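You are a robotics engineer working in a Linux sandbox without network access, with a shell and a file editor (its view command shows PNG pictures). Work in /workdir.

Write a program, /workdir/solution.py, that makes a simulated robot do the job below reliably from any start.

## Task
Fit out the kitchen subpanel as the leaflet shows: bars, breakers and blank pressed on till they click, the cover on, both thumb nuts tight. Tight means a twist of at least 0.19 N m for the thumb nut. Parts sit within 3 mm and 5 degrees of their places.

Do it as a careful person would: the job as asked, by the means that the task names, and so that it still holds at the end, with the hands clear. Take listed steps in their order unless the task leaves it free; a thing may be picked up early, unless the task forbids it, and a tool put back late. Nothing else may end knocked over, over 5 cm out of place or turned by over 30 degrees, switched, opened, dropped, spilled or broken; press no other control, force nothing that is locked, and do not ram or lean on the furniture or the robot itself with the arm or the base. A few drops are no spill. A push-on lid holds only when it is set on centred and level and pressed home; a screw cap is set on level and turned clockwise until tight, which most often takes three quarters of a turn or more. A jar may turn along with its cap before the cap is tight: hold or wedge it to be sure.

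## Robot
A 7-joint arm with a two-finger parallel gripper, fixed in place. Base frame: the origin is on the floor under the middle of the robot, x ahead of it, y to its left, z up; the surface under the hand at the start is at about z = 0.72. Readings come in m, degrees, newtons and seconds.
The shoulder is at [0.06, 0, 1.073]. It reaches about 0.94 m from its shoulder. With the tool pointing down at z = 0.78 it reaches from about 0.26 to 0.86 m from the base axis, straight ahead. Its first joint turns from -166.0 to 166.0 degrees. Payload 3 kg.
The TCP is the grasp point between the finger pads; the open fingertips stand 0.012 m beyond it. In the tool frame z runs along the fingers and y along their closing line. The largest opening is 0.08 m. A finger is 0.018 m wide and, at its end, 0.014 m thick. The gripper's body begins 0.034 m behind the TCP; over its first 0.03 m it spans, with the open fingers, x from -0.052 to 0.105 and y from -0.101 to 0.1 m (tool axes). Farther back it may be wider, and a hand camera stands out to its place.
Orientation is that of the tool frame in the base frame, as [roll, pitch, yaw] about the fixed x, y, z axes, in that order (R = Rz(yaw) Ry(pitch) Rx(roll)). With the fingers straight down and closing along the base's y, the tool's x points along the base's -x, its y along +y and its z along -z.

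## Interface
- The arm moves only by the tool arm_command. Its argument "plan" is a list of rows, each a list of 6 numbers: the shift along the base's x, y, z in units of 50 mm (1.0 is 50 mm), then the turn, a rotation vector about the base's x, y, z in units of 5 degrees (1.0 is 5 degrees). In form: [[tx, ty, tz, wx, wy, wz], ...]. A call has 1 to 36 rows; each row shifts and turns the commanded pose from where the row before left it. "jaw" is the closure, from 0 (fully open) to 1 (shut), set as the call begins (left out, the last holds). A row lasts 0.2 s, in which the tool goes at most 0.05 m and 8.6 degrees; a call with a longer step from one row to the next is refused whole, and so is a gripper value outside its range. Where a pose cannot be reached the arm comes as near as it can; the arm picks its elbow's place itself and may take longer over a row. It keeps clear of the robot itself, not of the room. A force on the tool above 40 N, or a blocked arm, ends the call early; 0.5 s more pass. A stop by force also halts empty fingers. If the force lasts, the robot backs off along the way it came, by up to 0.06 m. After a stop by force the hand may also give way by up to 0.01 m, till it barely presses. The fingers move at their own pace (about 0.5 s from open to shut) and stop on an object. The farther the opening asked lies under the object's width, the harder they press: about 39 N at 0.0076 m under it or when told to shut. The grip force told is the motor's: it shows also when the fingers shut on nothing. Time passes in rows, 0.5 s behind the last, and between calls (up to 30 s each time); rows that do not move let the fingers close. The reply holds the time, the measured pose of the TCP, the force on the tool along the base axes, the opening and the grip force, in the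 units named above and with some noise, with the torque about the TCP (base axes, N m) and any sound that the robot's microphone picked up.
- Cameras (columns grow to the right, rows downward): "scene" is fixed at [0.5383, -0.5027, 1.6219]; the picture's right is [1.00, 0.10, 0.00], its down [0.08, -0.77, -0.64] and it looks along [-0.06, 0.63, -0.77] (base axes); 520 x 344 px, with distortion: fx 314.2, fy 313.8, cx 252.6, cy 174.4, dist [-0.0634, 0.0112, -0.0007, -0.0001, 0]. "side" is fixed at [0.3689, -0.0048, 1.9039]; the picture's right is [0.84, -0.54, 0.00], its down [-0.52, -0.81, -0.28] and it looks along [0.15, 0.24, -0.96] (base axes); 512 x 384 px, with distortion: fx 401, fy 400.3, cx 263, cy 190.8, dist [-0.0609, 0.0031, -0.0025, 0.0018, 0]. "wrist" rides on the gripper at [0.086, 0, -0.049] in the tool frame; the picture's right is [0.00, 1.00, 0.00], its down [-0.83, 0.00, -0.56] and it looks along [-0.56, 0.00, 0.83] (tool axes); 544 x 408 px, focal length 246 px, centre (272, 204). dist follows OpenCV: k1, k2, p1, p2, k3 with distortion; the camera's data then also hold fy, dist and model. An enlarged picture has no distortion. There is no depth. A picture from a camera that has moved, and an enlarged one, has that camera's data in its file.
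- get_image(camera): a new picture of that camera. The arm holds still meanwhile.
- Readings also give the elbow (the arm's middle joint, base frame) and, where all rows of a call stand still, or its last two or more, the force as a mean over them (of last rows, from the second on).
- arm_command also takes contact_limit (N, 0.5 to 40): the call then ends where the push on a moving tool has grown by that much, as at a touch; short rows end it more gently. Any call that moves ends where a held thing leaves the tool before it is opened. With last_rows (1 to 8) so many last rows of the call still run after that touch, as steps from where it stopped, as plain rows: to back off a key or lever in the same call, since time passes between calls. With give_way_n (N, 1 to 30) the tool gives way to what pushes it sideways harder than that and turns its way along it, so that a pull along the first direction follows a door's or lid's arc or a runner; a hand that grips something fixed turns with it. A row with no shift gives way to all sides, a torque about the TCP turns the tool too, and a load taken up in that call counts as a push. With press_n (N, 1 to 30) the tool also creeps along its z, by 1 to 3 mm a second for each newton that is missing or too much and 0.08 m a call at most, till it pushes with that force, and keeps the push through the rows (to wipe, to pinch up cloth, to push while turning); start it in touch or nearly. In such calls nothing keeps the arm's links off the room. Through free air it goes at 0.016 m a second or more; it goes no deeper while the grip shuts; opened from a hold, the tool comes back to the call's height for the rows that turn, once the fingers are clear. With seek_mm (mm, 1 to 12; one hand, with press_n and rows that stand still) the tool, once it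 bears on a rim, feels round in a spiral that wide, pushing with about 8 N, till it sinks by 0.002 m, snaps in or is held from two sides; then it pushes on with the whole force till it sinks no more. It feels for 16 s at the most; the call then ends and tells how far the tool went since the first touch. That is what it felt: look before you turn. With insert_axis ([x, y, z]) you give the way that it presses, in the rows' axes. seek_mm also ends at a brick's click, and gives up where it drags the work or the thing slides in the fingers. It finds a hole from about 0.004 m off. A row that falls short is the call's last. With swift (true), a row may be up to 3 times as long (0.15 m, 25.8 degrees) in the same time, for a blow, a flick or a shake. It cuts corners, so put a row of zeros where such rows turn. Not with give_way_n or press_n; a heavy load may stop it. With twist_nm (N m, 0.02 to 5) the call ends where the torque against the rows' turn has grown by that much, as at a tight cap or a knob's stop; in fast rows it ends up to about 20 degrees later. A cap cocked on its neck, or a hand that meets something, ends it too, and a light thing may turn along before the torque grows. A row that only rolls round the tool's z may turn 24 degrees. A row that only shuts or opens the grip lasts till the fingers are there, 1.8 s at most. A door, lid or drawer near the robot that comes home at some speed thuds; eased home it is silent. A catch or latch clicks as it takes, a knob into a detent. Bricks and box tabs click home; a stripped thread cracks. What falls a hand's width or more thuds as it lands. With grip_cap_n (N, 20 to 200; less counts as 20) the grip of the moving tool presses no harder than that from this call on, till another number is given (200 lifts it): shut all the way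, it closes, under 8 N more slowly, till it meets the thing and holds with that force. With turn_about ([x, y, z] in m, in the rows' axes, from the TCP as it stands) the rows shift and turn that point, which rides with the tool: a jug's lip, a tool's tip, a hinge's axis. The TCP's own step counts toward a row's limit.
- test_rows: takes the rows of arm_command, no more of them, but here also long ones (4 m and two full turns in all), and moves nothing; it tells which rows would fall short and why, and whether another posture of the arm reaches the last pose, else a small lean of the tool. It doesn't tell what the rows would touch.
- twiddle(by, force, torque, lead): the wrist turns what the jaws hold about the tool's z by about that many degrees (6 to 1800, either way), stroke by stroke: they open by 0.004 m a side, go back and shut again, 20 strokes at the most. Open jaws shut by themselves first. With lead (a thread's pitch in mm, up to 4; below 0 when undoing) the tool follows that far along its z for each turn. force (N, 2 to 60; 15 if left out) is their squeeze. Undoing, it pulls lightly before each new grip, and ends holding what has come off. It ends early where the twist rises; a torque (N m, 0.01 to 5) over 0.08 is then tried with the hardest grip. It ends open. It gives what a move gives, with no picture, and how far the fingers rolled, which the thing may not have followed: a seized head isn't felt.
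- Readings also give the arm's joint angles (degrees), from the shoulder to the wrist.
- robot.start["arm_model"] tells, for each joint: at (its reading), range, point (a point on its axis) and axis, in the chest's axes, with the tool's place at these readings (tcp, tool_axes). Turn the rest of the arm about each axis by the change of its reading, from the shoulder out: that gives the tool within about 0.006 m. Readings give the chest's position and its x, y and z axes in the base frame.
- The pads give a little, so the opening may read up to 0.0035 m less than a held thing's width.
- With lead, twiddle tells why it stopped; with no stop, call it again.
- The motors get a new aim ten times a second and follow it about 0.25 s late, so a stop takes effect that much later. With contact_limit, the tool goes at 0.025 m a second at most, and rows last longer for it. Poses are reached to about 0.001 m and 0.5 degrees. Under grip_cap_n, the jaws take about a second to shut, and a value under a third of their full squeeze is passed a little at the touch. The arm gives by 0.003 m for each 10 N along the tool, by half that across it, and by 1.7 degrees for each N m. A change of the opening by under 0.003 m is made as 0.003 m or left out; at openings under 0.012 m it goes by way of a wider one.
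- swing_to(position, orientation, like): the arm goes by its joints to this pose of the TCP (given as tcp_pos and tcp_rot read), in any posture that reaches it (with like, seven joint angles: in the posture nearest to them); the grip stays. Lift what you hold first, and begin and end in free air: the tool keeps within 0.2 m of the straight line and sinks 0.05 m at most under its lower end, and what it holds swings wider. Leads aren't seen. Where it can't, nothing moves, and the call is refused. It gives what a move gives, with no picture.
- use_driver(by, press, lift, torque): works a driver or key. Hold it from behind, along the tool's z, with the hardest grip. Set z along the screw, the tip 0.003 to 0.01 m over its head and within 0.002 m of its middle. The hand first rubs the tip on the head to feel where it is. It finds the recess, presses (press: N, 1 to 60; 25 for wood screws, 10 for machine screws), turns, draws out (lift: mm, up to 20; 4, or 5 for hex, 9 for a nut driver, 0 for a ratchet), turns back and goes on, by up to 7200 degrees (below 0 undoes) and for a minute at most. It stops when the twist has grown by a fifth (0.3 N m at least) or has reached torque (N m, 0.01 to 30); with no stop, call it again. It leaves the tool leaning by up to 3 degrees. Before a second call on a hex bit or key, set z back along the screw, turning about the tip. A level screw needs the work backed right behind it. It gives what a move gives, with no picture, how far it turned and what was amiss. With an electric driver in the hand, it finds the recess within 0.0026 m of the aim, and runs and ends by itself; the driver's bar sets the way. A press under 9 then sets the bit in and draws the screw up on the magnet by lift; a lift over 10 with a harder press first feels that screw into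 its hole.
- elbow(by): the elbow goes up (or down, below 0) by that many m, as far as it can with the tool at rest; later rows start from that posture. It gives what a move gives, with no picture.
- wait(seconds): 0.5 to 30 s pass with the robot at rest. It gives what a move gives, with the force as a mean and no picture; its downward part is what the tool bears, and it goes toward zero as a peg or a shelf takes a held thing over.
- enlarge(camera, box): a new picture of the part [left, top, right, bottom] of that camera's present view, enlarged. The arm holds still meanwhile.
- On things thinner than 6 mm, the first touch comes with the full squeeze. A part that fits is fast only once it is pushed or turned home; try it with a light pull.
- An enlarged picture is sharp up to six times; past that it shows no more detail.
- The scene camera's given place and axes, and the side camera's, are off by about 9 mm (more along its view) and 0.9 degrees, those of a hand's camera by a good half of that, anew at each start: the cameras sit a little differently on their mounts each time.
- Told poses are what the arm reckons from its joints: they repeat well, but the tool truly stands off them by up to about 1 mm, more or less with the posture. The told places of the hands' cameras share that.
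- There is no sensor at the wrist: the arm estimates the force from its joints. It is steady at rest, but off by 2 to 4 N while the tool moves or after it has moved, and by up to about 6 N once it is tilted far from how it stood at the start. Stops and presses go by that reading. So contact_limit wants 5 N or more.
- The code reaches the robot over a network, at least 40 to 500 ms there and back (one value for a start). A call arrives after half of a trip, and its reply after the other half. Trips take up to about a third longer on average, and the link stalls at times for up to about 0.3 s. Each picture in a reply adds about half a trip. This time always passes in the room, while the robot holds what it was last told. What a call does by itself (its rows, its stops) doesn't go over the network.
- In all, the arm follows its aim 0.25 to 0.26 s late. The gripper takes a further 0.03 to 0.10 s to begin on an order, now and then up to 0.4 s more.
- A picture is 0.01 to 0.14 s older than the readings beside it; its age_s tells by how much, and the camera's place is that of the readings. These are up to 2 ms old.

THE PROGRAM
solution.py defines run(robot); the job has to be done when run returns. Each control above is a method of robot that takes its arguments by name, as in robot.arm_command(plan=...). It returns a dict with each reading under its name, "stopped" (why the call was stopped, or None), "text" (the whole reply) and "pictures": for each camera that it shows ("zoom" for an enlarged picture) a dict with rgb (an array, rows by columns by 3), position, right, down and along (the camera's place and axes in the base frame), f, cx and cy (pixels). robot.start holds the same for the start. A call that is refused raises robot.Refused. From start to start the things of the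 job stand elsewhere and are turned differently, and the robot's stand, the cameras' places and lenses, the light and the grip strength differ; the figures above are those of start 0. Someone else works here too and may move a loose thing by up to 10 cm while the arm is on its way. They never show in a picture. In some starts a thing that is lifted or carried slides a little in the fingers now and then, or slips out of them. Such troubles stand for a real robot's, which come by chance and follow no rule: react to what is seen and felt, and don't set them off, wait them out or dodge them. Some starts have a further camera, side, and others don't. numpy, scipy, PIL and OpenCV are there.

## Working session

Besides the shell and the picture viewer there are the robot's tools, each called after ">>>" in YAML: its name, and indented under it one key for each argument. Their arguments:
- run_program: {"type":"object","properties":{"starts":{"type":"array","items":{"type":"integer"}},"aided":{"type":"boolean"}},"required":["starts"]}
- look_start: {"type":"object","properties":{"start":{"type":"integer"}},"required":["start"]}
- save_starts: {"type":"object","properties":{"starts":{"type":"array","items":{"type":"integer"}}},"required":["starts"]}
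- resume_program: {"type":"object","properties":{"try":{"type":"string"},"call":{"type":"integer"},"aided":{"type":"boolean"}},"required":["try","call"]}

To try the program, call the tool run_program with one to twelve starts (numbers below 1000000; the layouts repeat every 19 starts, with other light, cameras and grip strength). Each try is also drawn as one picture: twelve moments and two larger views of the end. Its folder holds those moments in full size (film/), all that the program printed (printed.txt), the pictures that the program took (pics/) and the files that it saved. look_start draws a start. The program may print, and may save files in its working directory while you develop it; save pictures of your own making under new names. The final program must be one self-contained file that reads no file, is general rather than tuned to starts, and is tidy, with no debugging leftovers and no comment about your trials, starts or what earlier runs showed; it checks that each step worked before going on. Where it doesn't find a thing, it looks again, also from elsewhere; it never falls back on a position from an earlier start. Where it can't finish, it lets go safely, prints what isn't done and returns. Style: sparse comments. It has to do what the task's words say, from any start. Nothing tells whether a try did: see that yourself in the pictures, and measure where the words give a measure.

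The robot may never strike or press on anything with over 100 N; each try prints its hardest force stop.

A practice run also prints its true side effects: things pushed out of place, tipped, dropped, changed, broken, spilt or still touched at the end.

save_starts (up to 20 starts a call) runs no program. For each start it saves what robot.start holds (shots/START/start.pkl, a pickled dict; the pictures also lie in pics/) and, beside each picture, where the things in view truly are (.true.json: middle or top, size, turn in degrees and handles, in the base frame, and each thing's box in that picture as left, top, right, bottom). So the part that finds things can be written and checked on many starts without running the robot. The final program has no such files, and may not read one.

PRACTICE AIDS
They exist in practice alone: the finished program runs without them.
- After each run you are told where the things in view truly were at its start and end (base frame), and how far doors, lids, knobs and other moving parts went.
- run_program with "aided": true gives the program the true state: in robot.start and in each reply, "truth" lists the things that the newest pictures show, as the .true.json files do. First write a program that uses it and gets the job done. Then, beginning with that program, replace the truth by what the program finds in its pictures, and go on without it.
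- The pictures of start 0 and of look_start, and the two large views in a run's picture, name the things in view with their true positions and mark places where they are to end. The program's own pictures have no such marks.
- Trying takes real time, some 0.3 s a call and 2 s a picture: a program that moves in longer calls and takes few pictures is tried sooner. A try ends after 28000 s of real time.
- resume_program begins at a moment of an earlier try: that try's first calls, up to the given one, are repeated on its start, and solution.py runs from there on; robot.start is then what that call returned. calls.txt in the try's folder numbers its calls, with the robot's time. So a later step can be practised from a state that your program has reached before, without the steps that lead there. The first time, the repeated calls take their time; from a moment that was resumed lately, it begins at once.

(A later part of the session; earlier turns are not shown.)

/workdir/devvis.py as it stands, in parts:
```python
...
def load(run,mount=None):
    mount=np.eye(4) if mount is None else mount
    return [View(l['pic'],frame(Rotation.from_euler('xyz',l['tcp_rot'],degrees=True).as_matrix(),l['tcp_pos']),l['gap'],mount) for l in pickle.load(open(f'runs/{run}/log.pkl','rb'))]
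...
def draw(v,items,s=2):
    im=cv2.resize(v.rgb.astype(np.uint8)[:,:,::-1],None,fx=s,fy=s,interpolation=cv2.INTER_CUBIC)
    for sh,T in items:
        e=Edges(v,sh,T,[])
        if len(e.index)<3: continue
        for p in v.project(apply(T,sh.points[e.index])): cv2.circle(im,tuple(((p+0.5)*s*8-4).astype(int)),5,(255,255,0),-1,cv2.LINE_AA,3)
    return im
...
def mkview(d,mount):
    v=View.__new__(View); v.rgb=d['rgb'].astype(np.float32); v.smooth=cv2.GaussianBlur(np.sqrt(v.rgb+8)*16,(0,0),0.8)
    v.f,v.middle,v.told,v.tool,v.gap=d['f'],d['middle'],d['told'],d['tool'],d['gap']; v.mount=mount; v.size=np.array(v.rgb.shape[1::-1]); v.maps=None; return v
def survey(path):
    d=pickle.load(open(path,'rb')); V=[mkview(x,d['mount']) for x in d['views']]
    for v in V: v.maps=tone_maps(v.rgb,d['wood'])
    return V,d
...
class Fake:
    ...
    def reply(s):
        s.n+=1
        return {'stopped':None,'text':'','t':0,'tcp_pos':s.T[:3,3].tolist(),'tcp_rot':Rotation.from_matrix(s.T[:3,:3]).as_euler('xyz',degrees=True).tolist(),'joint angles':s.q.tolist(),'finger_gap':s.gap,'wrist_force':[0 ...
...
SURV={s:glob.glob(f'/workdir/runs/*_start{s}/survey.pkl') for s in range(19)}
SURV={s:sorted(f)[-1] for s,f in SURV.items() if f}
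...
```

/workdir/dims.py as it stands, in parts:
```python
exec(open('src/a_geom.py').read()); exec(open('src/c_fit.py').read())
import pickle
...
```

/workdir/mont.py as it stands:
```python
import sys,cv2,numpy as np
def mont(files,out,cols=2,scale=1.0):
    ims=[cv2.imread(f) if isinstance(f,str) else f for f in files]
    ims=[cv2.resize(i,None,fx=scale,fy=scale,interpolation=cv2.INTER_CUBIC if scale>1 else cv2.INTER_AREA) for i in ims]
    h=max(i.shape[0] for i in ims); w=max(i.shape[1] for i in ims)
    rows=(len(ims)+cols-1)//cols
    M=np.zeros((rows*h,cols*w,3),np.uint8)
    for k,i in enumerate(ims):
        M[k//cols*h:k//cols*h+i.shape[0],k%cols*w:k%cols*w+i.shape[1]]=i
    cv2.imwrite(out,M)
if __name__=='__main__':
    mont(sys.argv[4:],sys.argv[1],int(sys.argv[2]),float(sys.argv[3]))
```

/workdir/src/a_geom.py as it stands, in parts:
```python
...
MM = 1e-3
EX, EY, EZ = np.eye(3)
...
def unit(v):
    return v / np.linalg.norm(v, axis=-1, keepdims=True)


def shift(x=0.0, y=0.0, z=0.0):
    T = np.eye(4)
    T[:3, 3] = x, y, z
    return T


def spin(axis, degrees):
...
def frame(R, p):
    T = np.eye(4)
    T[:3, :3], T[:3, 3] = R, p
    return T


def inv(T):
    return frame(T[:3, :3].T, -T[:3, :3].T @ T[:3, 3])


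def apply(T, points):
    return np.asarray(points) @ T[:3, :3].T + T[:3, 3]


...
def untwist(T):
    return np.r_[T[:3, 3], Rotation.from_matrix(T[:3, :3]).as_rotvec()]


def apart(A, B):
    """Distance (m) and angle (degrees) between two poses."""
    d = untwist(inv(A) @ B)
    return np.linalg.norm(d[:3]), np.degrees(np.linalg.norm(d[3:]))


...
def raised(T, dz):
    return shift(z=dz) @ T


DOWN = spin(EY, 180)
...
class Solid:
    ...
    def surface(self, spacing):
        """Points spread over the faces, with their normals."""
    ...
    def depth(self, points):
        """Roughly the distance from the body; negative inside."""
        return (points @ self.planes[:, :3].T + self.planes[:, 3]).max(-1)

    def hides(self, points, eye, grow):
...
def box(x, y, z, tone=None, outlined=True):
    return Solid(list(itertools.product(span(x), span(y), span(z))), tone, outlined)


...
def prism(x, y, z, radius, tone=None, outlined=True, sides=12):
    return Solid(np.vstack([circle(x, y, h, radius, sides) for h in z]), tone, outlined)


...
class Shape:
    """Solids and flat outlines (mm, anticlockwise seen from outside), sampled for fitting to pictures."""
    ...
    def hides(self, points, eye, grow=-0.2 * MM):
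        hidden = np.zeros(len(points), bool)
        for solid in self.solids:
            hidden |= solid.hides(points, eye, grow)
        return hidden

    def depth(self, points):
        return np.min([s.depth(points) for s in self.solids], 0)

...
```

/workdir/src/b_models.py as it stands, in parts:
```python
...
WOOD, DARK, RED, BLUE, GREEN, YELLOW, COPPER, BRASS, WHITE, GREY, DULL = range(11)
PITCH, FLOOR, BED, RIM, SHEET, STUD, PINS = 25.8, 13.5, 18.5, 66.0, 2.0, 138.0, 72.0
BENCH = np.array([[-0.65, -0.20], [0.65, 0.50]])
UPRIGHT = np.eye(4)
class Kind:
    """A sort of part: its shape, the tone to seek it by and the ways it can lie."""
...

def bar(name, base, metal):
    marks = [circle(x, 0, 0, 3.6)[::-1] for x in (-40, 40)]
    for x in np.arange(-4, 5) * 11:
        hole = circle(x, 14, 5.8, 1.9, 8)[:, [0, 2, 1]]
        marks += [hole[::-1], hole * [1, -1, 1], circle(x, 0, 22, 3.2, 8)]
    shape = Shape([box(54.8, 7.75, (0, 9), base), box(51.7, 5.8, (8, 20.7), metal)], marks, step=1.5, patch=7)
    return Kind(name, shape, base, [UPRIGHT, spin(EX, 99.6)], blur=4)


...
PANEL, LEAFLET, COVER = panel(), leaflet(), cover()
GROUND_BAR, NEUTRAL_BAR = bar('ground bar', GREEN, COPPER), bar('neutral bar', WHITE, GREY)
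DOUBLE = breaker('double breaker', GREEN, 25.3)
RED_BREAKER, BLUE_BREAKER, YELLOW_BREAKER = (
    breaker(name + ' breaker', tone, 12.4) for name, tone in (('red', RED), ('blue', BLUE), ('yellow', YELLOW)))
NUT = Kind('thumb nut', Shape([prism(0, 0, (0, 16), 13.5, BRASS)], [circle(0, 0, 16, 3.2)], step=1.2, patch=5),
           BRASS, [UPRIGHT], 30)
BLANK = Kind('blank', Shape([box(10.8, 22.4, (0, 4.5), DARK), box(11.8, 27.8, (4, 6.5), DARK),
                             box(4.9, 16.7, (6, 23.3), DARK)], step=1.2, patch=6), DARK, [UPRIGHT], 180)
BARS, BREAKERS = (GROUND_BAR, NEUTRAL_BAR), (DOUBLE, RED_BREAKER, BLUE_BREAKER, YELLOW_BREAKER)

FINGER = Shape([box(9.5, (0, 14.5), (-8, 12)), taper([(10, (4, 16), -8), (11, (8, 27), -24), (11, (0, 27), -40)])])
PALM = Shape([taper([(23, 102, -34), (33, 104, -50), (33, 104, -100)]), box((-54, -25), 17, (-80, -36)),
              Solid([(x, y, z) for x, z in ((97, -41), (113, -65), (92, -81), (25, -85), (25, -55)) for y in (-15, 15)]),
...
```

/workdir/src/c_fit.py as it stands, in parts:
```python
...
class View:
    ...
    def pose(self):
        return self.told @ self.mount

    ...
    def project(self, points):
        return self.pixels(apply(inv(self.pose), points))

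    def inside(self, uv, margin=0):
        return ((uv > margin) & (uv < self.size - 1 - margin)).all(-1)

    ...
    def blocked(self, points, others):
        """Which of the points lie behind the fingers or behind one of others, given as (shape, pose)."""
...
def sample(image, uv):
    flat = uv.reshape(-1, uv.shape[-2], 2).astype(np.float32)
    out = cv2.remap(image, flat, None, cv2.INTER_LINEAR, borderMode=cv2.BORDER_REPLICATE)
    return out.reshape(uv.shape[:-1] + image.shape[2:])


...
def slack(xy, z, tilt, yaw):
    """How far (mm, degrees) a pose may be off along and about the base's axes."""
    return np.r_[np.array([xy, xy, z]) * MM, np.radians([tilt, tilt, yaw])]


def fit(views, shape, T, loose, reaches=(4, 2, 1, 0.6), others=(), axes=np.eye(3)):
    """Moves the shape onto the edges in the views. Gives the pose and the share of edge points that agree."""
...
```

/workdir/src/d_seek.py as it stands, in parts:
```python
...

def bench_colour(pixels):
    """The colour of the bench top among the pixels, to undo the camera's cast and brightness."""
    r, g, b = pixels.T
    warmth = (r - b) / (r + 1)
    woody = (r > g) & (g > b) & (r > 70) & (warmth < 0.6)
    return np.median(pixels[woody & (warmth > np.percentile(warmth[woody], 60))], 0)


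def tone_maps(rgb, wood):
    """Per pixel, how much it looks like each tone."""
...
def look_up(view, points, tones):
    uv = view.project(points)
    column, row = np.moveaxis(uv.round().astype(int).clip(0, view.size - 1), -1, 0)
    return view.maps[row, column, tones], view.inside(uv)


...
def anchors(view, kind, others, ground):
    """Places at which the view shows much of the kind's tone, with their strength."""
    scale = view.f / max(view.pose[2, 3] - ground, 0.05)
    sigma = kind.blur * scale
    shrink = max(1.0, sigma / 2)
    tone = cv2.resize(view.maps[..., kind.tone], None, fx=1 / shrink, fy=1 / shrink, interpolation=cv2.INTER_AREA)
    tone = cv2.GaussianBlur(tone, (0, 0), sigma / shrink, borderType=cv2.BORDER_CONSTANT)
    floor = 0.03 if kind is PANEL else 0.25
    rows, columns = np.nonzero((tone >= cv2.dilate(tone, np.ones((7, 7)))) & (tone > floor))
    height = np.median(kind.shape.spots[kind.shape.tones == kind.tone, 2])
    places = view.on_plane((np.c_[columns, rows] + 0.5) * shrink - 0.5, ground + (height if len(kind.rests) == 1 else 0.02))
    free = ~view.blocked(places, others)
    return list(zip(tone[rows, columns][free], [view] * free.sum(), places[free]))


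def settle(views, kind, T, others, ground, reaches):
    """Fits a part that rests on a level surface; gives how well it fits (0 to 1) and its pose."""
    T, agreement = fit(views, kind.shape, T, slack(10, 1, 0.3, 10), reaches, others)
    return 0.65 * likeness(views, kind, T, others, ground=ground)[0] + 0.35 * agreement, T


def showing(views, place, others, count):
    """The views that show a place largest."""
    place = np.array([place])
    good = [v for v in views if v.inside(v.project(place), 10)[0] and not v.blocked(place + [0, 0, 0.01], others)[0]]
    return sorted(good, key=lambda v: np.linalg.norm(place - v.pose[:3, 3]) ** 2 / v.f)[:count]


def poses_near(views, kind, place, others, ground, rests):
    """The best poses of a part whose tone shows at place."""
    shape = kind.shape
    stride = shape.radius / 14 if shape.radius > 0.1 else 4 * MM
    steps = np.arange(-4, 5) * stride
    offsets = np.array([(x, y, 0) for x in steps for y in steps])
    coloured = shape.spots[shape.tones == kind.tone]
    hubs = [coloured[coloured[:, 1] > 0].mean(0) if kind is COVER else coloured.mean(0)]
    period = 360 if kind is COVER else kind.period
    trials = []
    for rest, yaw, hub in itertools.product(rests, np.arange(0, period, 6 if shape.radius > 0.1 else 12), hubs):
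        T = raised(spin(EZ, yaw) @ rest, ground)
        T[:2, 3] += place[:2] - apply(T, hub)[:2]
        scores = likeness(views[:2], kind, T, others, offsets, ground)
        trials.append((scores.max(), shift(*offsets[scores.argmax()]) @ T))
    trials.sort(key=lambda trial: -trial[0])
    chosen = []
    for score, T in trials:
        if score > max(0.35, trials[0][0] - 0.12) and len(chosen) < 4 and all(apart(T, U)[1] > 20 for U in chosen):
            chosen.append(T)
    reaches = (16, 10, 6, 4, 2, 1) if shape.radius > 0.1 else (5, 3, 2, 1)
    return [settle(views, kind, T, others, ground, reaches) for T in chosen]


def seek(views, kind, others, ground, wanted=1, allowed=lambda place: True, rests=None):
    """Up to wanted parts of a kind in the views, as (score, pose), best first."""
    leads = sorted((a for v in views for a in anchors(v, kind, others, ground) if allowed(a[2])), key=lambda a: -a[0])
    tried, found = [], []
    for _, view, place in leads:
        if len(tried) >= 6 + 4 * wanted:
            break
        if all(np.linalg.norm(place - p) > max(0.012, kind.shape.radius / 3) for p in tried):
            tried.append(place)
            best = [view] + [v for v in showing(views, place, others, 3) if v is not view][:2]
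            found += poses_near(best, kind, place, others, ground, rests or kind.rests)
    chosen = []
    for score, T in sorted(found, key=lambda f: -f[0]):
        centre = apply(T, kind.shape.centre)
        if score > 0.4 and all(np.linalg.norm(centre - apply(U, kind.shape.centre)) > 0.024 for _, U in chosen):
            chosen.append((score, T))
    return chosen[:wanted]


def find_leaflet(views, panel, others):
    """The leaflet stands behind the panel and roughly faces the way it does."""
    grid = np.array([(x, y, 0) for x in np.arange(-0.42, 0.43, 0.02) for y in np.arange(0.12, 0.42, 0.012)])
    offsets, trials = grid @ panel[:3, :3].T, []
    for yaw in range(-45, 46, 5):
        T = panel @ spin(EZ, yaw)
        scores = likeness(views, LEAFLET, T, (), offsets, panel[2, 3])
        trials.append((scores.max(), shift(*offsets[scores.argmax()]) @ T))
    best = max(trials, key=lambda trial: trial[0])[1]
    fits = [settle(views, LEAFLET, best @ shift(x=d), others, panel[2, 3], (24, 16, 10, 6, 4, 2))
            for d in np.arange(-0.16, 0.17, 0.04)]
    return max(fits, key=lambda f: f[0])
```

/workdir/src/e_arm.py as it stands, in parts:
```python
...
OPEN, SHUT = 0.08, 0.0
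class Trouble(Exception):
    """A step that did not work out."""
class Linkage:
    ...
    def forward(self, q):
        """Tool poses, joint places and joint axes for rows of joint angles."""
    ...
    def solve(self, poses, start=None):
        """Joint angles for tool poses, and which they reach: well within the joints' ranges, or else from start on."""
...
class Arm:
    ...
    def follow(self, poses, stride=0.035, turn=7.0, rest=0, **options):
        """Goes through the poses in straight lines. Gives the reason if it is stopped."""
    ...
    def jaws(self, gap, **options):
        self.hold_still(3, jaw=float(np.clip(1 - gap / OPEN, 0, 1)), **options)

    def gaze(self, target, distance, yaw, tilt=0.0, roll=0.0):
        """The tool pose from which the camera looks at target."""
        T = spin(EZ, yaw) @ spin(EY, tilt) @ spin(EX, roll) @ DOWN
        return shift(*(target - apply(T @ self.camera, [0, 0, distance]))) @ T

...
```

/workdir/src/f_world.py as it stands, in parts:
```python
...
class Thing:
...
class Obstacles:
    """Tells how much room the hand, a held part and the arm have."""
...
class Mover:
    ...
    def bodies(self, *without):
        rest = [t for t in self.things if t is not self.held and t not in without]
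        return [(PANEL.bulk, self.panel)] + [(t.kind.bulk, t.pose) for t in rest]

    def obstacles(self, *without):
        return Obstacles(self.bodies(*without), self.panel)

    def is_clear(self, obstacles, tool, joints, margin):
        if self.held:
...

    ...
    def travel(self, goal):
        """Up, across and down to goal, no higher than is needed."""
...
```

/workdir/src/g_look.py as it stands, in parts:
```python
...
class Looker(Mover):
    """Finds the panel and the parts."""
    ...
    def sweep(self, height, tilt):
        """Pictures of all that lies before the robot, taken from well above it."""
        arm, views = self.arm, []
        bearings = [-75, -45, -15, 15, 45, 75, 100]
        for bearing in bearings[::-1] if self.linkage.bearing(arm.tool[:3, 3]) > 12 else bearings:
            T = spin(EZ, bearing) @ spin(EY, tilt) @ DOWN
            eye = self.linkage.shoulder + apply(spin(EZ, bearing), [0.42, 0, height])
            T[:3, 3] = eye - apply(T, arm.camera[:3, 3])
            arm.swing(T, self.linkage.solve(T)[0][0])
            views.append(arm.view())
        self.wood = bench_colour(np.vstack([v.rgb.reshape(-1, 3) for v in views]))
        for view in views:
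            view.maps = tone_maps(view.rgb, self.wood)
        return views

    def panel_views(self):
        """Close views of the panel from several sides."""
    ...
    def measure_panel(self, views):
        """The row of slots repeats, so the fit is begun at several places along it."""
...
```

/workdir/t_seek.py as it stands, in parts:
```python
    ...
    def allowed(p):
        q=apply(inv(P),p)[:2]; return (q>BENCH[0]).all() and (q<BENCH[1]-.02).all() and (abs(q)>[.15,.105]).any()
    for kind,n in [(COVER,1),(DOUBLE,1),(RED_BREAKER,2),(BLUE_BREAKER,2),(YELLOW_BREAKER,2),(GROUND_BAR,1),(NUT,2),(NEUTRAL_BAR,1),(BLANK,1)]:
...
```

```bash
cd /workdir && python3 - <<'E'
p='src/d_seek.py'; s=open(p).read()
s=s.replace('''    tone = cv2.GaussianBlur(tone, (0, 0), sigma / shrink, borderType=cv2.BORDER_CONSTANT)
    floor = 0.03 if kind is PANEL else 0.25
''','''    near, far = (cv2.GaussianBlur(tone, (0, 0), k * sigma / shrink, borderType=cv2.BORDER_REPLICATE) for k in (1, 4))
    tone = near - far if kind.tone in (WHITE, DARK) else near
    floor = 0.03 if kind is PANEL else 0.2
''')
a=s.index("def seek("); b=s.index("def find_leaflet")
s=s[:a]+'''def overlaps(kind, T, others):
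    inner = apply(T, kind.shape.centre + 0.7 * (kind.shape.spots - kind.shape.centre))
    return any((shape.depth(apply(inv(U), inner)) < 0).mean() > 0.05 for shape, U in others)


def seek(views, kind, others, ground, wanted=1, allowed=lambda place: True):
    """Up to wanted parts of a kind in the views, as (score, pose), best first."""
    leads = [a for v in views for a in anchors(v, kind, others, ground) if allowed(a[2])]
    places = np.array([place for _, _, place in leads]).reshape(-1, 3)
    reach = max(0.015, kind.shape.radius / 3)
    strengths = np.array([strength for strength, _, _ in leads])
    support = [strength + 0.3 * np.sqrt(strengths[np.linalg.norm(places - place, axis=1) < reach].sum())
               for strength, _, place in leads]
    tried, found = [], []
    for i in np.argsort(support)[::-1]:
        _, view, place = leads[i]
        if len(tried) < 5 + 4 * wanted and all(np.linalg.norm(place - p) > reach for p in tried):
            tried.append(place)
            best = [view] + [v for v in showing(views, place, others, 3) if v is not view][:2]
            for _, T in poses_near(best, kind, place, others, ground):
                if not overlaps(kind, T, others):
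                    found.append(settle(showing(views, apply(T, kind.shape.centre), others, 6) or best, kind, T, others, ground, (2, 1)))
    chosen = []
    for score, T in sorted(found, key=lambda f: -f[0]):
        if score > 0.4 and not overlaps(kind, T, [(kind.shape, U) for _, U in chosen]):
            chosen.append((score, T))
    return chosen[:wanted]


'''+s[b:]
s=s.replace("def poses_near(views, kind, place, others, ground, rests):","def poses_near(views, kind, place, others, ground):").replace("itertools.product(rests, np","itertools.product(kind.rests, np")
open(p,'w').write(s)
p='t_seek.py'; s=open(p).read()
s=s.replace("(q>BENCH[0]).all()","(q>[-.68,-.32]).all()").replace("(q<BENCH[1]-.02).all()","(q<[.68,.45]).all()")
open(p,'w').write(s)
E
export OMP_NUM_THREADS=1 OPENBLAS_NUM_THREADS=1; python3 t_seek.py "range(0,9)" > a.txt & python3 t_seek.py "range(9,19)" > b.txt; wait; cat a.txt b.txt
```

```text
0 L 0.75 cov 0.80/3,0.80x dou 0.78/2 red 0.83/2,0.73/3 blu 0.79/2,0.74/1 yel 0.83/2,0.73/2,0.48x gro 0.72/3 thu 0.76/2,0.73/1,0.56x neu 0.71/2,0.45x bla 0.82/3,0.58x 33
1 L 0.78 cov 0.90/1,0.79x dou 0.85/2 red 0.89/1,0.88/1 blu 0.87/1,0.72/1 yel 0.85/1,0.70/1,0.44x gro 0.81/2 thu 0.77/1,0.74/1,0.53x neu 0.78/1 bla 0.83/2,0.56x 32
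2 L 0.62 cov 0.93/1,0.93x dou 0.89/1 red 0.76/1,0.73/5!!! blu 0.84/1,0.76/1 yel 0.80/1,0.66/1,0.51x gro 0.79/2 thu 0.82/1,0.77/2,0.59x neu 0.60/2,0.50x bla 0.80/2,0.67x 34
3 L 0.79 cov 0.94/2,0.94x dou 0.85/1 red 0.82/1,0.77/1 blu 0.88/2,0.79/1 yel 0.78/2,0.76/1,0.56x gro 0.83/2 thu 0.85/1,0.84/1,0.40x neu 0.83/1,0.59x bla 0.86/2,0.65x 36
4 L 0.74 cov 0.84/0,0.84x dou 0.85/2 red 0.89/1,0.82/1 blu 0.86/1,0.86/2 yel 0.82/1,0.62/8!!!,0.49x gro 0.83/2 thu 0.80/1,0.78/1,0.55x neu 0.55/9!!!,0.46x bla 0.79/2,0.42x 34
5 L 0.81 cov 0.90/2,0.90x dou 0.85/2 red 0.90/1,0.85/1 blu 0.87/1,0.69/1 yel 0.82/1,0.78/1,0.56x gro 0.61/2 thu 0.87/1,0.84/1,0.42x neu 0.68/22!!! bla 0.88/3,0.71x 32
6 L 0.69 cov 0.75/1,0.75x dou 0.87/1 red 0.86/1,0.84/1 blu 0.88/1,0.85/0 yel 0.82/1,0.52/7!!!,0.49x gro 0.83/1 thu 0.87/1,0.78/1,0.56x neu 0.68/1,0.43x bla 0.82/2,0.63x 32
8 L 0.79 cov 0.86/1,0.86x dou 0.77/2 red 0.87/2,0.72/2 blu 0.86/2,0.79/1 yel 0.83/2,0.73/2,0.55x gro 0.81/2 thu 0.84/1,0.77/2,0.59x neu 0.70/2,0.51x bla 0.77/2,0.61x 28
10 L 0.82 cov 0.91/1,0.91x dou 0.90/1 red 0.83/1,0.81/1 blu 0.85/1,0.83/1 yel 0.87/1,0.82/1,0.50x gro 0.56/5!!! thu 0.84/1,0.82/1,0.54x neu 0.82/1,0.60x bla 0.83/2,0.59x 36
11 L 0.76 cov 0.86/1,0.70x dou 0.82/2 red 0.90/2,0.88/1 blu 0.87/1,0.82/1 yel 0.82/1,0.75/1,0.57x gro 0.65/11!!! thu 0.83/2,0.75/1,0.60x neu 0.46/396!!!,0.41x bla 0.78/3,0.58x 31
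12 L 0.77 cov 0.83/2,0.83x dou 0.83/2 red 0.85/1,0.84/0 blu 0.82/0,0.81/1 yel 0.82/2,0.75/1,0.56x gro 0.74/4 thu 0.81/1,0.81/1,0.49x neu 0.72/2,0.45x bla 0.70/1,0.58x 34
14 L 0.79 cov 0.91/1,0.91x dou 0.76/1 red 0.87/1,0.86/1 blu 0.89/1,0.81/0 yel 0.89/1,0.88/1,0.48x gro 0.71/2 thu 0.83/1,0.82/1 neu 0.79/1 bla 0.85/2,0.53x 32
15 L 0.72 cov 0.88/2,0.72x dou 0.84/2 red 0.89/1,0.83/2 blu 0.82/2,0.70/1 yel 0.79/2,0.76/1,0.46x gro 0.77/8!!! thu 0.78/2,0.76/1 neu 0.66/17!!!,0.56x bla 0.77/3,0.53x 38
16 L 0.69 cov 0.87/0,0.87x dou 0.88/2 red 0.89/2,0.80/1 blu 0.89/1,0.64/1 yel 0.82/1,0.70/1,0.45x gro 0.81/2 thu 0.80/1,0.77/1,0.49x neu 0.65/2,0.42x bla 0.83/2,0.59x 35
17 L 0.81 cov 0.91/0,0.91x dou 0.84/1 red 0.87/1,0.81/1 blu 0.80/2,0.64/1 yel 0.79/1,0.70/1,0.49x gro 0.71/5 thu 0.85/2,0.70/1 neu 0.74/6!!! bla 0.85/3,0.57x 30
18 L 0.79 cov 0.83/1,0.83x dou 0.84/3 red 0.87/2,0.84/2 blu 0.83/1,0.63/1 yel 0.79/1,0.69/2,0.53x gro 0.76/2 thu 0.78/2,0.60/2 neu 0.60/17!!!,0.49x bla 0.79/3,0.58x 29
```

```bash
cd /workdir && python3 - <<'E'
exec(open('/workdir/devvis.py').read())
ims=[]
for s in (0,1,4,8,16,17):
    V,d=survey(SURV[s]); P=d['panel']; a,b,c=d['n']; F=V[:a]+V[a+b:]; L=pickle.load(open(f'lay/{s}.pkl','rb'))
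    xs,ys=np.arange(-.8,.8,.004),np.arange(.66,-.4,-.004)
    pts=apply(P,np.array([(x,y,0) for y in ys for x in xs])); st=[]
    for v in F:
        uv=v.project(pts); ok=v.inside(uv,2); ok[ok]=~v.blocked(pts[ok],[]); c=sample(v.rgb,uv.reshape(len(ys),len(xs),2)).reshape(-1,3); c[~ok]=np.nan; st.append(c)
    im=np.nan_to_num(np.nanmedian(st,0)).reshape(len(ys),len(xs),3).astype(np.uint8)[:,:,::-1].copy()
    for y in np.arange(-.3,.7,.1): cv2.line(im,(0,int((.66-y)/.004)),(12,int((.66-y)/.004)),(0,0,255) if abs(y)<.01 else (0,255,255))
    print(s,apply(inv(P),[0,0,0])); ims.append(im)
mont(ims,'v/a.png',3,1.1)
E
```

```text
0 [-0.2022 -0.5665 -0.7212]
1 [ 0.0529 -0.5197 -0.7198]
4 [ 0.1003 -0.6191 -0.7199]
8 [-0.0997 -0.5703 -0.7198]
16 [ 0.0498 -0.5197 -0.7203]
17 [-0.0503 -0.5197 -0.7199]<stdin>:9: RuntimeWarning: All-NaN slice encountered
```

View /workdir/v/a.png

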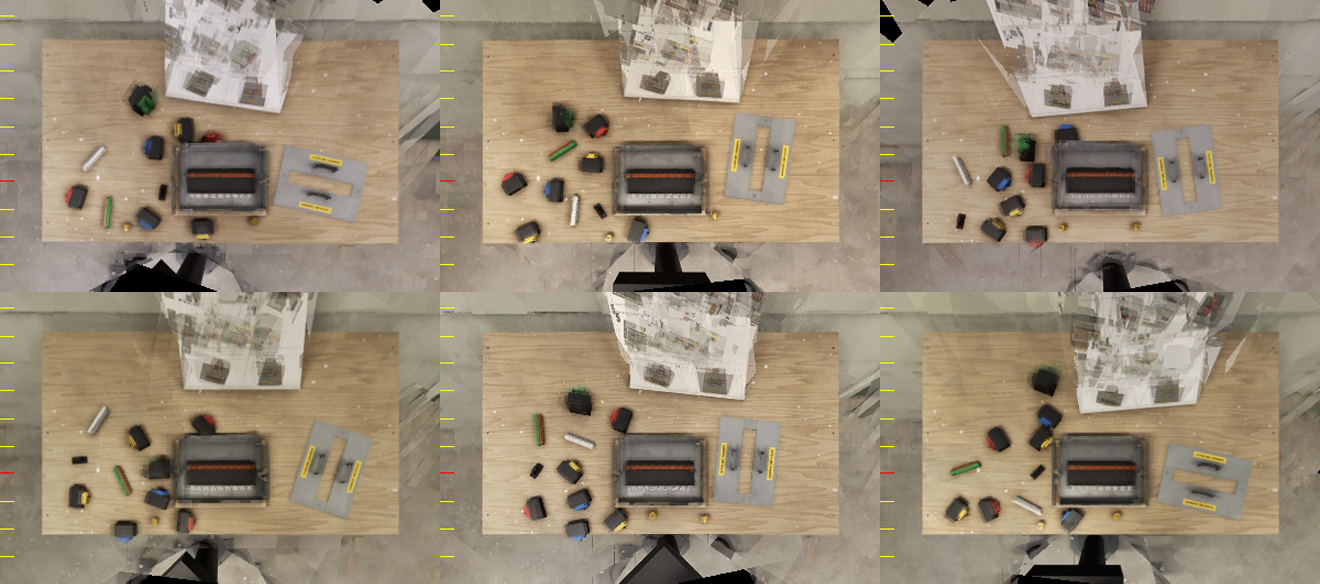

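```bash
cd /workdir && python3 - <<'E'
p='src/b_models.py'; s=open(p).read()
s=s.replace("BENCH = np.array([[-0.65, -0.20], [0.65, 0.50]])","BENCH = np.array([[-0.65, -0.22], [0.65, 0.51]])")
s=s.replace("def bar(name, base, metal):","def bar(name, base, metal, tone):").replace("return Kind(name, shape, base, [UPRIGHT, spin(EX, 99.6)], blur=4)","return Kind(name, shape, tone, [UPRIGHT, spin(EX, 99.6)], blur=4)")
s=s.replace("bar('ground bar', GREEN, COPPER), bar('neutral bar', WHITE, GREY)","bar('ground bar', GREEN, COPPER, GREEN), bar('neutral bar', GREY, DULL, GREY)")
s=s.replace('''
FINGER = Shape(''','''STOCK = {COVER: 1, DOUBLE: 1, RED_BREAKER: 2, BLUE_BREAKER: 2, YELLOW_BREAKER: 2, GROUND_BAR: 1, NUT: 2,
         NEUTRAL_BAR: 1, BLANK: 1}

STAND = Shape([box((-50, 195), 185, (690, 760)), prism(60, 0, (750, 1150), 105, sides=8)], step=50)
FINGER = Shape(''')
open(p,'w').write(s)
p='src/d_seek.py'; s=open(p).read()
s=s.replace("if kind.tone in (WHITE, DARK) else","if kind.tone in (GREY, DARK) else")
s=s.replace('''def overlaps(kind''','''def toggle_shows(views, kind, T):
    """How dark the views are where the toggle of a breaker at T would be."""
    toggle, values = kind.shape.solids[2], []
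    spots = [(p, n) for p, n in toggle.surface(1.5 * MM) if p[2] > 0.062]
    points, normals = np.array(spots).transpose(1, 0, 2)
    for view in views:
        facing = (unit(apply(inv(T), view.pose[:3, 3]) - points) * normals).sum(1) > 0.2
        world = apply(T, points[facing])
        value, inside = look_up(view, world[~view.blocked(world, [(kind.shape, T)])], DARK)
        values += list(value[inside])
    return np.sum(values) / (len(values) + 2)


def polish(views, kind, T, others, ground):
    """Refits a part, minding that a bar looks alike along its length and a breaker from both ends."""
    guesses = [T @ shift(x=d * MM) for d in (0, -5, 5, -11, 11, -17, 17, -23, 23)] if kind in BARS else [T]
    reaches = (10, 6, 4, 2, 1, 0.6) if kind is COVER else (4, 2.5, 1.5, 1, 0.6)
    score, T = max((settle(views, kind, U, others, ground, reaches) for U in guesses), key=lambda f: f[0])
    if kind in BREAKERS:
        turned = settle(views, kind, T @ spin(EZ, 180), others, ground, (1.5, 1, 0.6))
        return max((score, T), turned, key=lambda f: f[0] + 0.5 * toggle_shows(views, kind, f[1]))
    return score, T


def overlaps(kind''')
open(p,'w').write(s)
p='src/f_world.py'; s=open(p).read()
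s=s.replace("return Obstacles(self.bodies(*without), self.panel)","return Obstacles(self.bodies(*without) + [(STAND, UPRIGHT)], self.panel)")
open(p,'w').write(s)
p='src/g_look.py'; s=open(p).read()
s+='''
    def find_panel(self):
        """Finds the panel and, by it, where the camera truly sits. Gives the views taken."""
        level = 0.72
        for height, tilt in ((0.15, 12), (0.10, 24), (0.20, 2)):
            far = self.sweep(height, tilt)
            for _, self.panel in seek(far, PANEL, [], level, 2):
                if apply(inv(self.panel), self.linkage.shoulder)[1] > 0:
                    self.panel = self.panel @ shift(y=0.04) @ spin(EZ, 180)
                near = self.panel_views()
                if len(near) > 3 and self.measure_panel(near):
                    self.measure_wood(far)
                    return far
        self.panel = None
        raise Trouble('the panel is not to be found')

    def measure_wood(self, views):
        spots = [(x, y, 0) for x in np.arange(-0.6, 0.6, 0.02) for y in np.arange(-0.18, 0.2, 0.02) if abs(x) > 0.2]
        pixels = []
        for view in views:
            uv = view.project(apply(self.panel, spots))
            column, row = uv[view.inside(uv, 2)].astype(int).T
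            pixels.append(view.rgb[row, column])
        self.wood = bench_colour(np.vstack(pixels), 25)
        for view in views:
            view.maps = tone_maps(view.rgb, self.wood)

    def vantage(self, target, distance, thing=None, unlike=None):
        """A pose from which the camera sees target freely, from above if it can, or else from another side."""
        arm, obstacles, others = self.arm, self.obstacles(), self.bodies(thing)
        ways = list(itertools.product((1, 1.25, 1.6), range(0, 360, 30), (34, 22, 10, -2, -14)))
        poses = [arm.gaze(target, distance * k, yaw, tilt) for k, yaw, tilt in ways]
        postures, reached = self.linkage.solve(poses)
        costs = np.array([60 * k - 0.7 * tilt for k, _, tilt in ways]) + 0.07 * abs(postures - arm.q).sum(1)
        eyes = np.array([apply(T, arm.camera[:3, 3]) for T in poses])
        if unlike is not None:
            costs += 60 * (unit(eyes - target) @ unit(unlike - target) > 0.93)
        joints = self.linkage.forward(postures)[1]
        marks = target[None] if thing is None else apply(thing.pose, thing.kind.shape.spots[::5])
        best, least = None, np.inf
        for i in np.argsort(costs):
            if reached[i] and costs[i] < least and self.is_clear(obstacles, poses[i], joints[i], 0.03):
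                hidden = np.any([shape.hides(apply(inv(T), marks), apply(inv(T), eyes[i])) for shape, T in others], 0)
                if costs[i] + 80 * hidden.mean() < least:
                    best, least = poses[i], costs[i] + 80 * hidden.mean()
        if best is None:
            raise Trouble('no place to look from')
        return best

    def survey(self, distance, xs, ys):
        views = []
        for i, x in enumerate(xs):
            for y in ys[::-1] if i % 2 else ys:
                with contextlib.suppress(Trouble):
                    self.travel(self.vantage(apply(self.panel, [x, y, 0.01]), distance))
                    views.append(self.view())
        return views

    def on_bench(self, place):
        spot = apply(inv(self.panel), place)[:2]
        return (spot > BENCH[0] - 0.04).all() and (spot < BENCH[1] - [-0.03, 0.05]).all()

    def lacking(self):
        return [kind for kind, count in STOCK.items() if sum(t.kind is kind for t in self.things) < count]

    def take_stock(self, views, least):
        """Adds the parts that are still lacking, as far as the views show them."""
        for kind in self.lacking():
            wanted = STOCK[kind] - sum(t.kind is kind for t in self.things)
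            for _, T in seek(views, kind, self.bodies(), self.ground, wanted, self.on_bench):
                near = showing(views, apply(T, kind.shape.centre), self.bodies(), 4) or views
                score, T = polish(near, kind, T, self.bodies(), self.ground)
                if score > least:
                    self.things.append(Thing(kind, T))

    def recheck(self, view, *known):
        """Forgets the loose things that are not where the view should show them; tells whether all are."""
        gone = []
        for thing in self.things:
            if thing.kind in STOCK and not thing.fitted and thing is not self.held and thing not in known:
                others, spots = self.bodies(thing), apply(thing.pose, thing.kind.shape.spots)
                seen = view.inside(view.project(spots), 5) & ~view.blocked(spots, others)
                if seen.mean() > (0.5 if thing.kind is COVER else 0.85):
                    ground = self.ground
                    score, T = settle([view], thing.kind, thing.pose, others, ground, (3, 1.5, 1))
                    if score < 0.42:
                        gone.append(thing)
                    elif score > 0.7 and np.linalg.norm(thing.centre - view.pose[:3, 3]) < 0.3:
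                        thing.pose = T
        self.things = [t for t in self.things if t not in gone]
        if gone:
            self.take_stock([view], 0.55)
        return not gone

    def inspect(self, thing):
        """A close look at a thing and its neighbours. Tells whether it is there; if not, it is forgotten."""
        views = []
        for _ in range(3):
            unlike = views[-1].pose[:3, 3] if views else None
            self.travel(self.vantage(thing.centre, 0.3 if thing.kind is COVER else 0.2, thing, unlike))
            views.append(self.view())
            self.recheck(views[-1], thing)
            score, T = polish(views, thing.kind, thing.pose, self.bodies(thing), self.ground)
            if score < 0.75:
                near = seek(views, thing.kind, self.bodies(thing), self.ground, 1,
                            lambda place: np.linalg.norm(place - thing.centre) < 0.3)
                for _, U in near:
                    score, T = max((score, T), polish(views, thing.kind, U, self.bodies(thing), self.ground), key=lambda f: f[0])
            moved = apart(T, thing.pose)[0] > 0.05 and len(views) == 1
            if score > 0.55:
                thing.pose = T
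            if score > (0.72, 0.62, 0.56)[len(views) - 1] and not moved:
                return True
        self.things.remove(thing)
        return False
'''
open(p,'w').write(s)
p='src/d_seek.py'; s=open(p).read()
s=s.replace("def bench_colour(pixels):","def bench_colour(pixels, percentile):").replace("np.percentile(warmth[woody], 60)","np.percentile(warmth[woody], percentile)")
open(p,'w').write(s)
p='src/g_look.py'; s=open(p).read()
s=s.replace("for v in views]))\n        for view in views:","for v in views]), 60)\n        for view in views:")
open(p,'w').write(s)
p='src/a_geom.py'; s=open(p).read()
s="import contextlib\n"+s
open(p,'w').write(s)
E
cat > x_lib.py <<'E'

import pickle,time
np.set_printoptions(suppress=True,linewidth=160,precision=4)
def tw(T): return (untwist(T)*[1e3,1e3,1e3,57.3,57.3,57.3]).round(1)
def dump(name,views,**k):
    pickle.dump(dict(views=[dict(rgb=v.rgb.astype(np.uint8),f=v.f,middle=v.middle,told=v.told,tool=v.tool,gap=v.gap) for v in views],**k),open(name+'.pkl','wb'))
KINDS={k.name:k for k in list(STOCK)+[LEAFLET]}
def restore(j,s):
    L=pickle.load(open(f'/workdir/lay/{s}.pkl','rb')); j.panel=L['panel']; j.arm.mount[:]=L['mount']; j.wood=L['wood']
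    j.things=[Thing(KINDS[n],T) for n,T in L['things']]
def pick(j,name,i=0): return [t for t in j.things if t.kind.name.startswith(name)][i]
E
cat > x_bar.py <<'E'
def run(robot):
    j=Looker(robot); restore(j,0); a=j.arm; V=[]
    def say(tag): print(tag,a.reply['stopped'],((apply(inv(F),a.tool[:3,3])+[0,0,-.012])*1e3).round(1),a.reply['wrist_force'],a.gap)
    def snap(): V.append(a.view(apply(F,box(70,30,(0,25)).corners)))
    for name,zc,press in (('ground',4.5,1.5),('neutral',6.0,1.0)):
        b=pick(j,name); print(j.inspect(b),tw(inv(j.panel)@b.pose))
        # frame F: origin at the underside's lower edge, y = rolling direction, z up
        out=unit(-b.pose[:3,2]*[1,1,0]); low=min((-1,1),key=lambda s:apply(b.pose,[0,s*.00775,0])[2])
        o=apply(b.pose,[0,low*.00775,0]); o[2]=j.ground
        F=frame(np.c_[np.cross(out,EZ),out,EZ],o)
        a.jaws(SHUT)
        def tool(y,z,sgn): return F@shift(0,(y+9.5)*MM,(z+12)*MM)@spin(EZ,90*sgn)@DOWN
        sgn=min((1,-1),key=lambda s:(not j.linkage.solve(tool(0,20,s))[1][0],abs(j.linkage.solve(tool(0,20,s))[0][0][6]+45)))
        j.travel(tool(-zc,70,sgn)); snap()
        a.follow([tool(-zc,22,sgn)],rest=2); say('near'); snap()
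        a.follow([tool(-zc,15.5-press,sgn)],stride=.002,rest=2); say('press'); snap()
        for a0,a1 in ((0,25),(25,50),(50,70)):
            pts=[]
            for al in np.radians(np.arange(a0+5,a1+1,5)):
                pts.append(tool(15.5*np.sin(al)-zc*np.cos(al),15.5*np.cos(al)+zc*np.sin(al)-press,sgn))
            a.follow(pts,rest=2); say(f'arc{a1}'); snap()
        a.follow([shift(*(out*.004))@a.tool,raised(shift(*(out*.004))@a.tool,.06)]); snap()
        dump('bar',V)
E
./build.sh x_lib.py x_bar.py; cat > showv.py <<'E'
exec(open('/workdir/devvis.py').read())
import sys
d=pickle.load(open(sys.argv[1],'rb')); idx=eval(sys.argv[4]) if len(sys.argv)>4 else range(len(d['views']))
ims=[]
for i in idx:
    im=d['views'][i]['rgb'][:,:,::-1].copy(); cv2.putText(im,f"{i} {d.get('tags',{}).get(i,'')}",(3,22),0,0.8,(0,255,255),2); ims.append(im)
mont(ims,'v/a.png',int(sys.argv[2]),float(sys.argv[3])); print('ok',len(d['views']))
E
```

```text
1091 solution.py
```

>>> run_program:
  starts: [0]

```text
start 0: the program ran to its end; ended at 36 s after 34 calls; force stops 0; side effects: none; picture: runs/012_start0/film.png
truly, at the start (base frame, m): subpanel cover middle [0.798, 0.002, 0.737], turned -57.0 degrees; neutral bar middle [0.277, 0.646, 0.728], turned -178.0 degrees; ground bar middle [0.174, 0.471, 0.728], turned -140.0 degrees; double breaker middle [0.545, 0.647, 0.745], turned -55.0 degrees; red breaker middle [0.62, 0.386, 0.754], turned 37.0 degrees; blue breaker middle [0.455, 0.519, 0.732], turned 157.0 degrees; yellow breaker middle [0.375, 0.183, 0.732], turned -106.0 degrees; yellow breaker middle [0.573, 0.489, 0.732], turned 165.0 degrees; red breaker middle [0.133, 0.593, 0.732], turned 142.0 degrees; blue breaker middle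 [0.256, 0.349, 0.732], turned -147.0 degrees; thumb nut middle [0.188, 0.385, 0.728], turned 110.0 degrees; thumb nut middle [0.53, 0.075, 0.728], turned -146.0 degrees; filler blank middle [0.368, 0.381, 0.732], turned 126.0 degrees
truly, at the end (base frame, m): subpanel cover middle [0.798, 0.002, 0.737], turned -57.0 degrees; neutral bar middle [0.277, 0.653, 0.728], turned -178.0 degrees; ground bar middle [0.166, 0.478, 0.728], turned -139.0 degrees; double breaker middle [0.545, 0.647, 0.745], turned -55.0 degrees; red breaker middle [0.62, 0.386, 0.754], turned 37.0 degrees; blue breaker middle [0.455, 0.519, 0.732], turned 157.0 degrees; yellow breaker middle [0.375, 0.183, 0.732], turned -106.0 degrees; yellow breaker middle [0.573, 0.489, 0.732], turned 165.0 degrees; red breaker middle [0.133, 0.593, 0.732], turned 142.0 degrees; blue breaker middle [0.256, 0.349, 0.732], turned -147.0 degrees; thumb nut middle [0.188, 0.385, 0.728], turned 110.0 degrees; thumb nut middle [0.53, 0.075, 0.728], turned -146.0 degrees; filler blank middle [0.368, 0.381, 0.732], turned 126.0 degrees
True [-400.  -112.7    6.9   73.8  -80.2  -67.9]
near None [ 1.4  4.8 21.7] [0.3, 0.5, -0.7] 0.0
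press None [-1.2  4.8 16.2] [1.1, -1.0, 4.3] 0.0
arc25 None [-1.  12.1 16.2] [2.7, 0.5, 8.4] 0.0
arc50 None [ 1.5 18.2  8. ] [-0.4, 0.7, 0.4] 0.0
arc70 None [ 0.1 23.   8.4] [0.1, 0.8, 0.2] 0.0
True [-452.7   78.7    8.4   47.5 -108.8  -92.1]
near None [ 0.3  3.8 22.3] [-0.2, 0.4, -0.1] 0.0
press None [-0.5  3.  16.1] [0.6, -0.3, 4.1] 0.0
arc25 None [ 0.1  9.7 16.4] [0.3, 1.3, 5.5] 0.0
arc50 None [ 0.1 18.9 11. ] [0.4, 1.3, 0.1] 0.0
arc70 None [-0.6 21.5 10.2] [0.8, 1.1, -0.1] 0.0
```

```bash
cd /workdir && python3 showv.py runs/012_start0/bar.pkl 4 0.68 "[0,2,3,4,5,6,7,9,10,11,12,13]"
```

```text
ok 14
```

View /workdir/v/a.png

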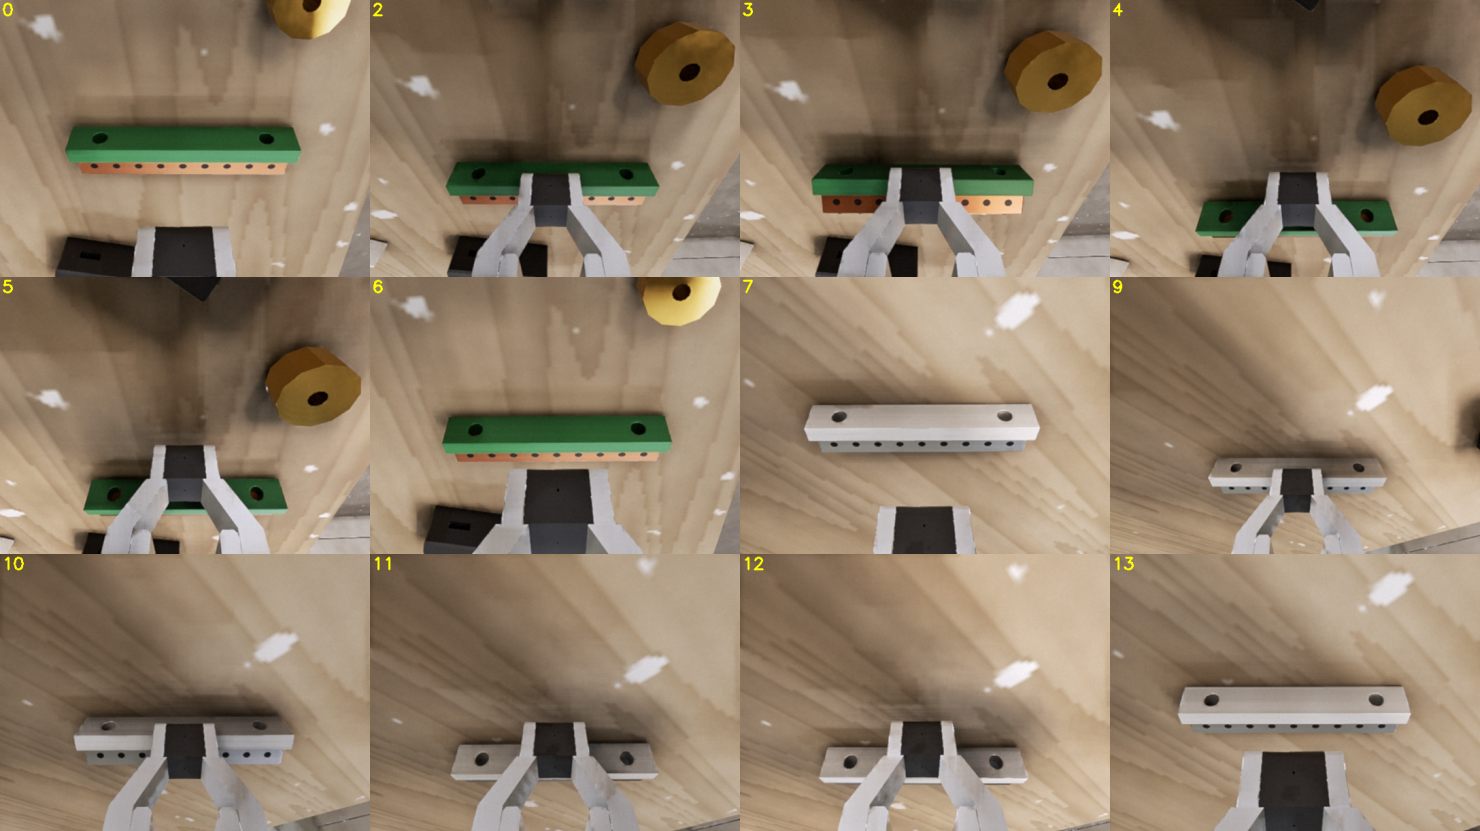

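```bash
cd /workdir && cat > t_bar.py <<'E'
exec(open('/workdir/devvis.py').read())
import sys
L=pickle.load(open('lay/0.pkl','rb')); d=pickle.load(open(sys.argv[1],'rb')); V=[mkview(x,L['mount']) for x in d['views']]
ims=[]
for kind,idx in ((GROUND_BAR,eval(sys.argv[2])),(NEUTRAL_BAR,eval(sys.argv[3]))):
    T=dict(L['things'])[kind.name]; F=None
    for i in idx:
        c=[]
        for r in ((0,) if F is None else range(-20,100,10)):
          for dy in ((0,) if F is None else (-8,-4,0,4,8,12)):
            T0=T if F is None else F@shift(y=dy*MM)@spin(EX,-r)@inv(F)@T
            c.append(fit([V[i]],kind.shape,T0,slack(4,2,8,2),(2,1,.6,.4)))
        U,a=max(c,key=lambda f:f[1])
        out=unit(-U[:3,2]*[1,1,0]); low=min((-1,1),key=lambda s:apply(U,[0,s*.00775,0])[2])
        if F is None:
            T=U; o=apply(U,[0,low*.00775,0]); o[2]=L['panel'][2,3]; F=frame(np.c_[np.cross(out,EZ),out,EZ],o); LOW=low
        print(i,round(a,2),'tilt',np.degrees(np.arccos(U[2,2])).round(1),'edge',(apply(inv(F)@U,[0,LOW*.00775,0])*1e3).round(1),'tip',(apply(inv(F)@V[i].tool,[0,0,.012])*1e3).round(1))
        ims.append(draw(V[i],[(kind.shape,U)],1))
mont(ims,'v/a.png',4,.7)
E
python3 t_bar.py runs/012_start0/bar.pkl "[0,1,2,3,4]" "[7,8,9,10,11]"; python3 - <<'E'
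exec(open('/workdir/devvis.py').read())
L=pickle.load(open('/workdir/runs/005_start0/log.pkl','rb'))
print([(i,l['tag']) for i,l in enumerate(L)])
mont([l['pic']['rgb'][:,:,::-1].copy() for l in L if l['tag'] in('fing','closed','half')],'v/a.png',3,0.8)
E
```

```text
0 0.99 tilt 99.1 edge [ 0. -0.  0.] tip [-0.4  5.7 70.2]
1 0.95 tilt 99.5 edge [ 0.2 -0.1  0.2] tip [ 1.7  5.1 21.7]
2 0.97 tilt 89.8 edge [-0.1  0.  -1.6] tip [-0.9  5.  16.2]
3 0.96 tilt 65.6 edge [ 0.2  0.3 -1.4] tip [-0.8 12.3 16.2]
4 0.65 tilt 106.0 edge [ 0.3 -7.7  0.1] tip [ 1.8 18.6  8. ]
7 0.96 tilt 99.7 edge [0.  0.  0.6] tip [ 0.3  3.3 70.1]
8 0.94 tilt 99.3 edge [0.3 0.2 0.2] tip [ 0.7  3.9 22.3]
9 0.98 tilt 90.8 edge [ 0.2 -0.  -1.3] tip [-0.1  3.1 16.1]
10 0.95 tilt 73.6 edge [ 0.2  0.4 -1.6] tip [ 0.5  9.7 16.4]
11 0.97 tilt 99.1 edge [ 0.6 -6.9  0.2] tip [ 0.6 19.  11. ]
[(0, 'cover'), (1, 'cover'), (2, 'cover'), (3, 'hand'), (4, 'fing'), (5, 'hand'), (6, 'fing'), (7, 'hand'), (8, 'fing'), (9, 'fing'), (10, 'closed'), (11, 'half')]
```

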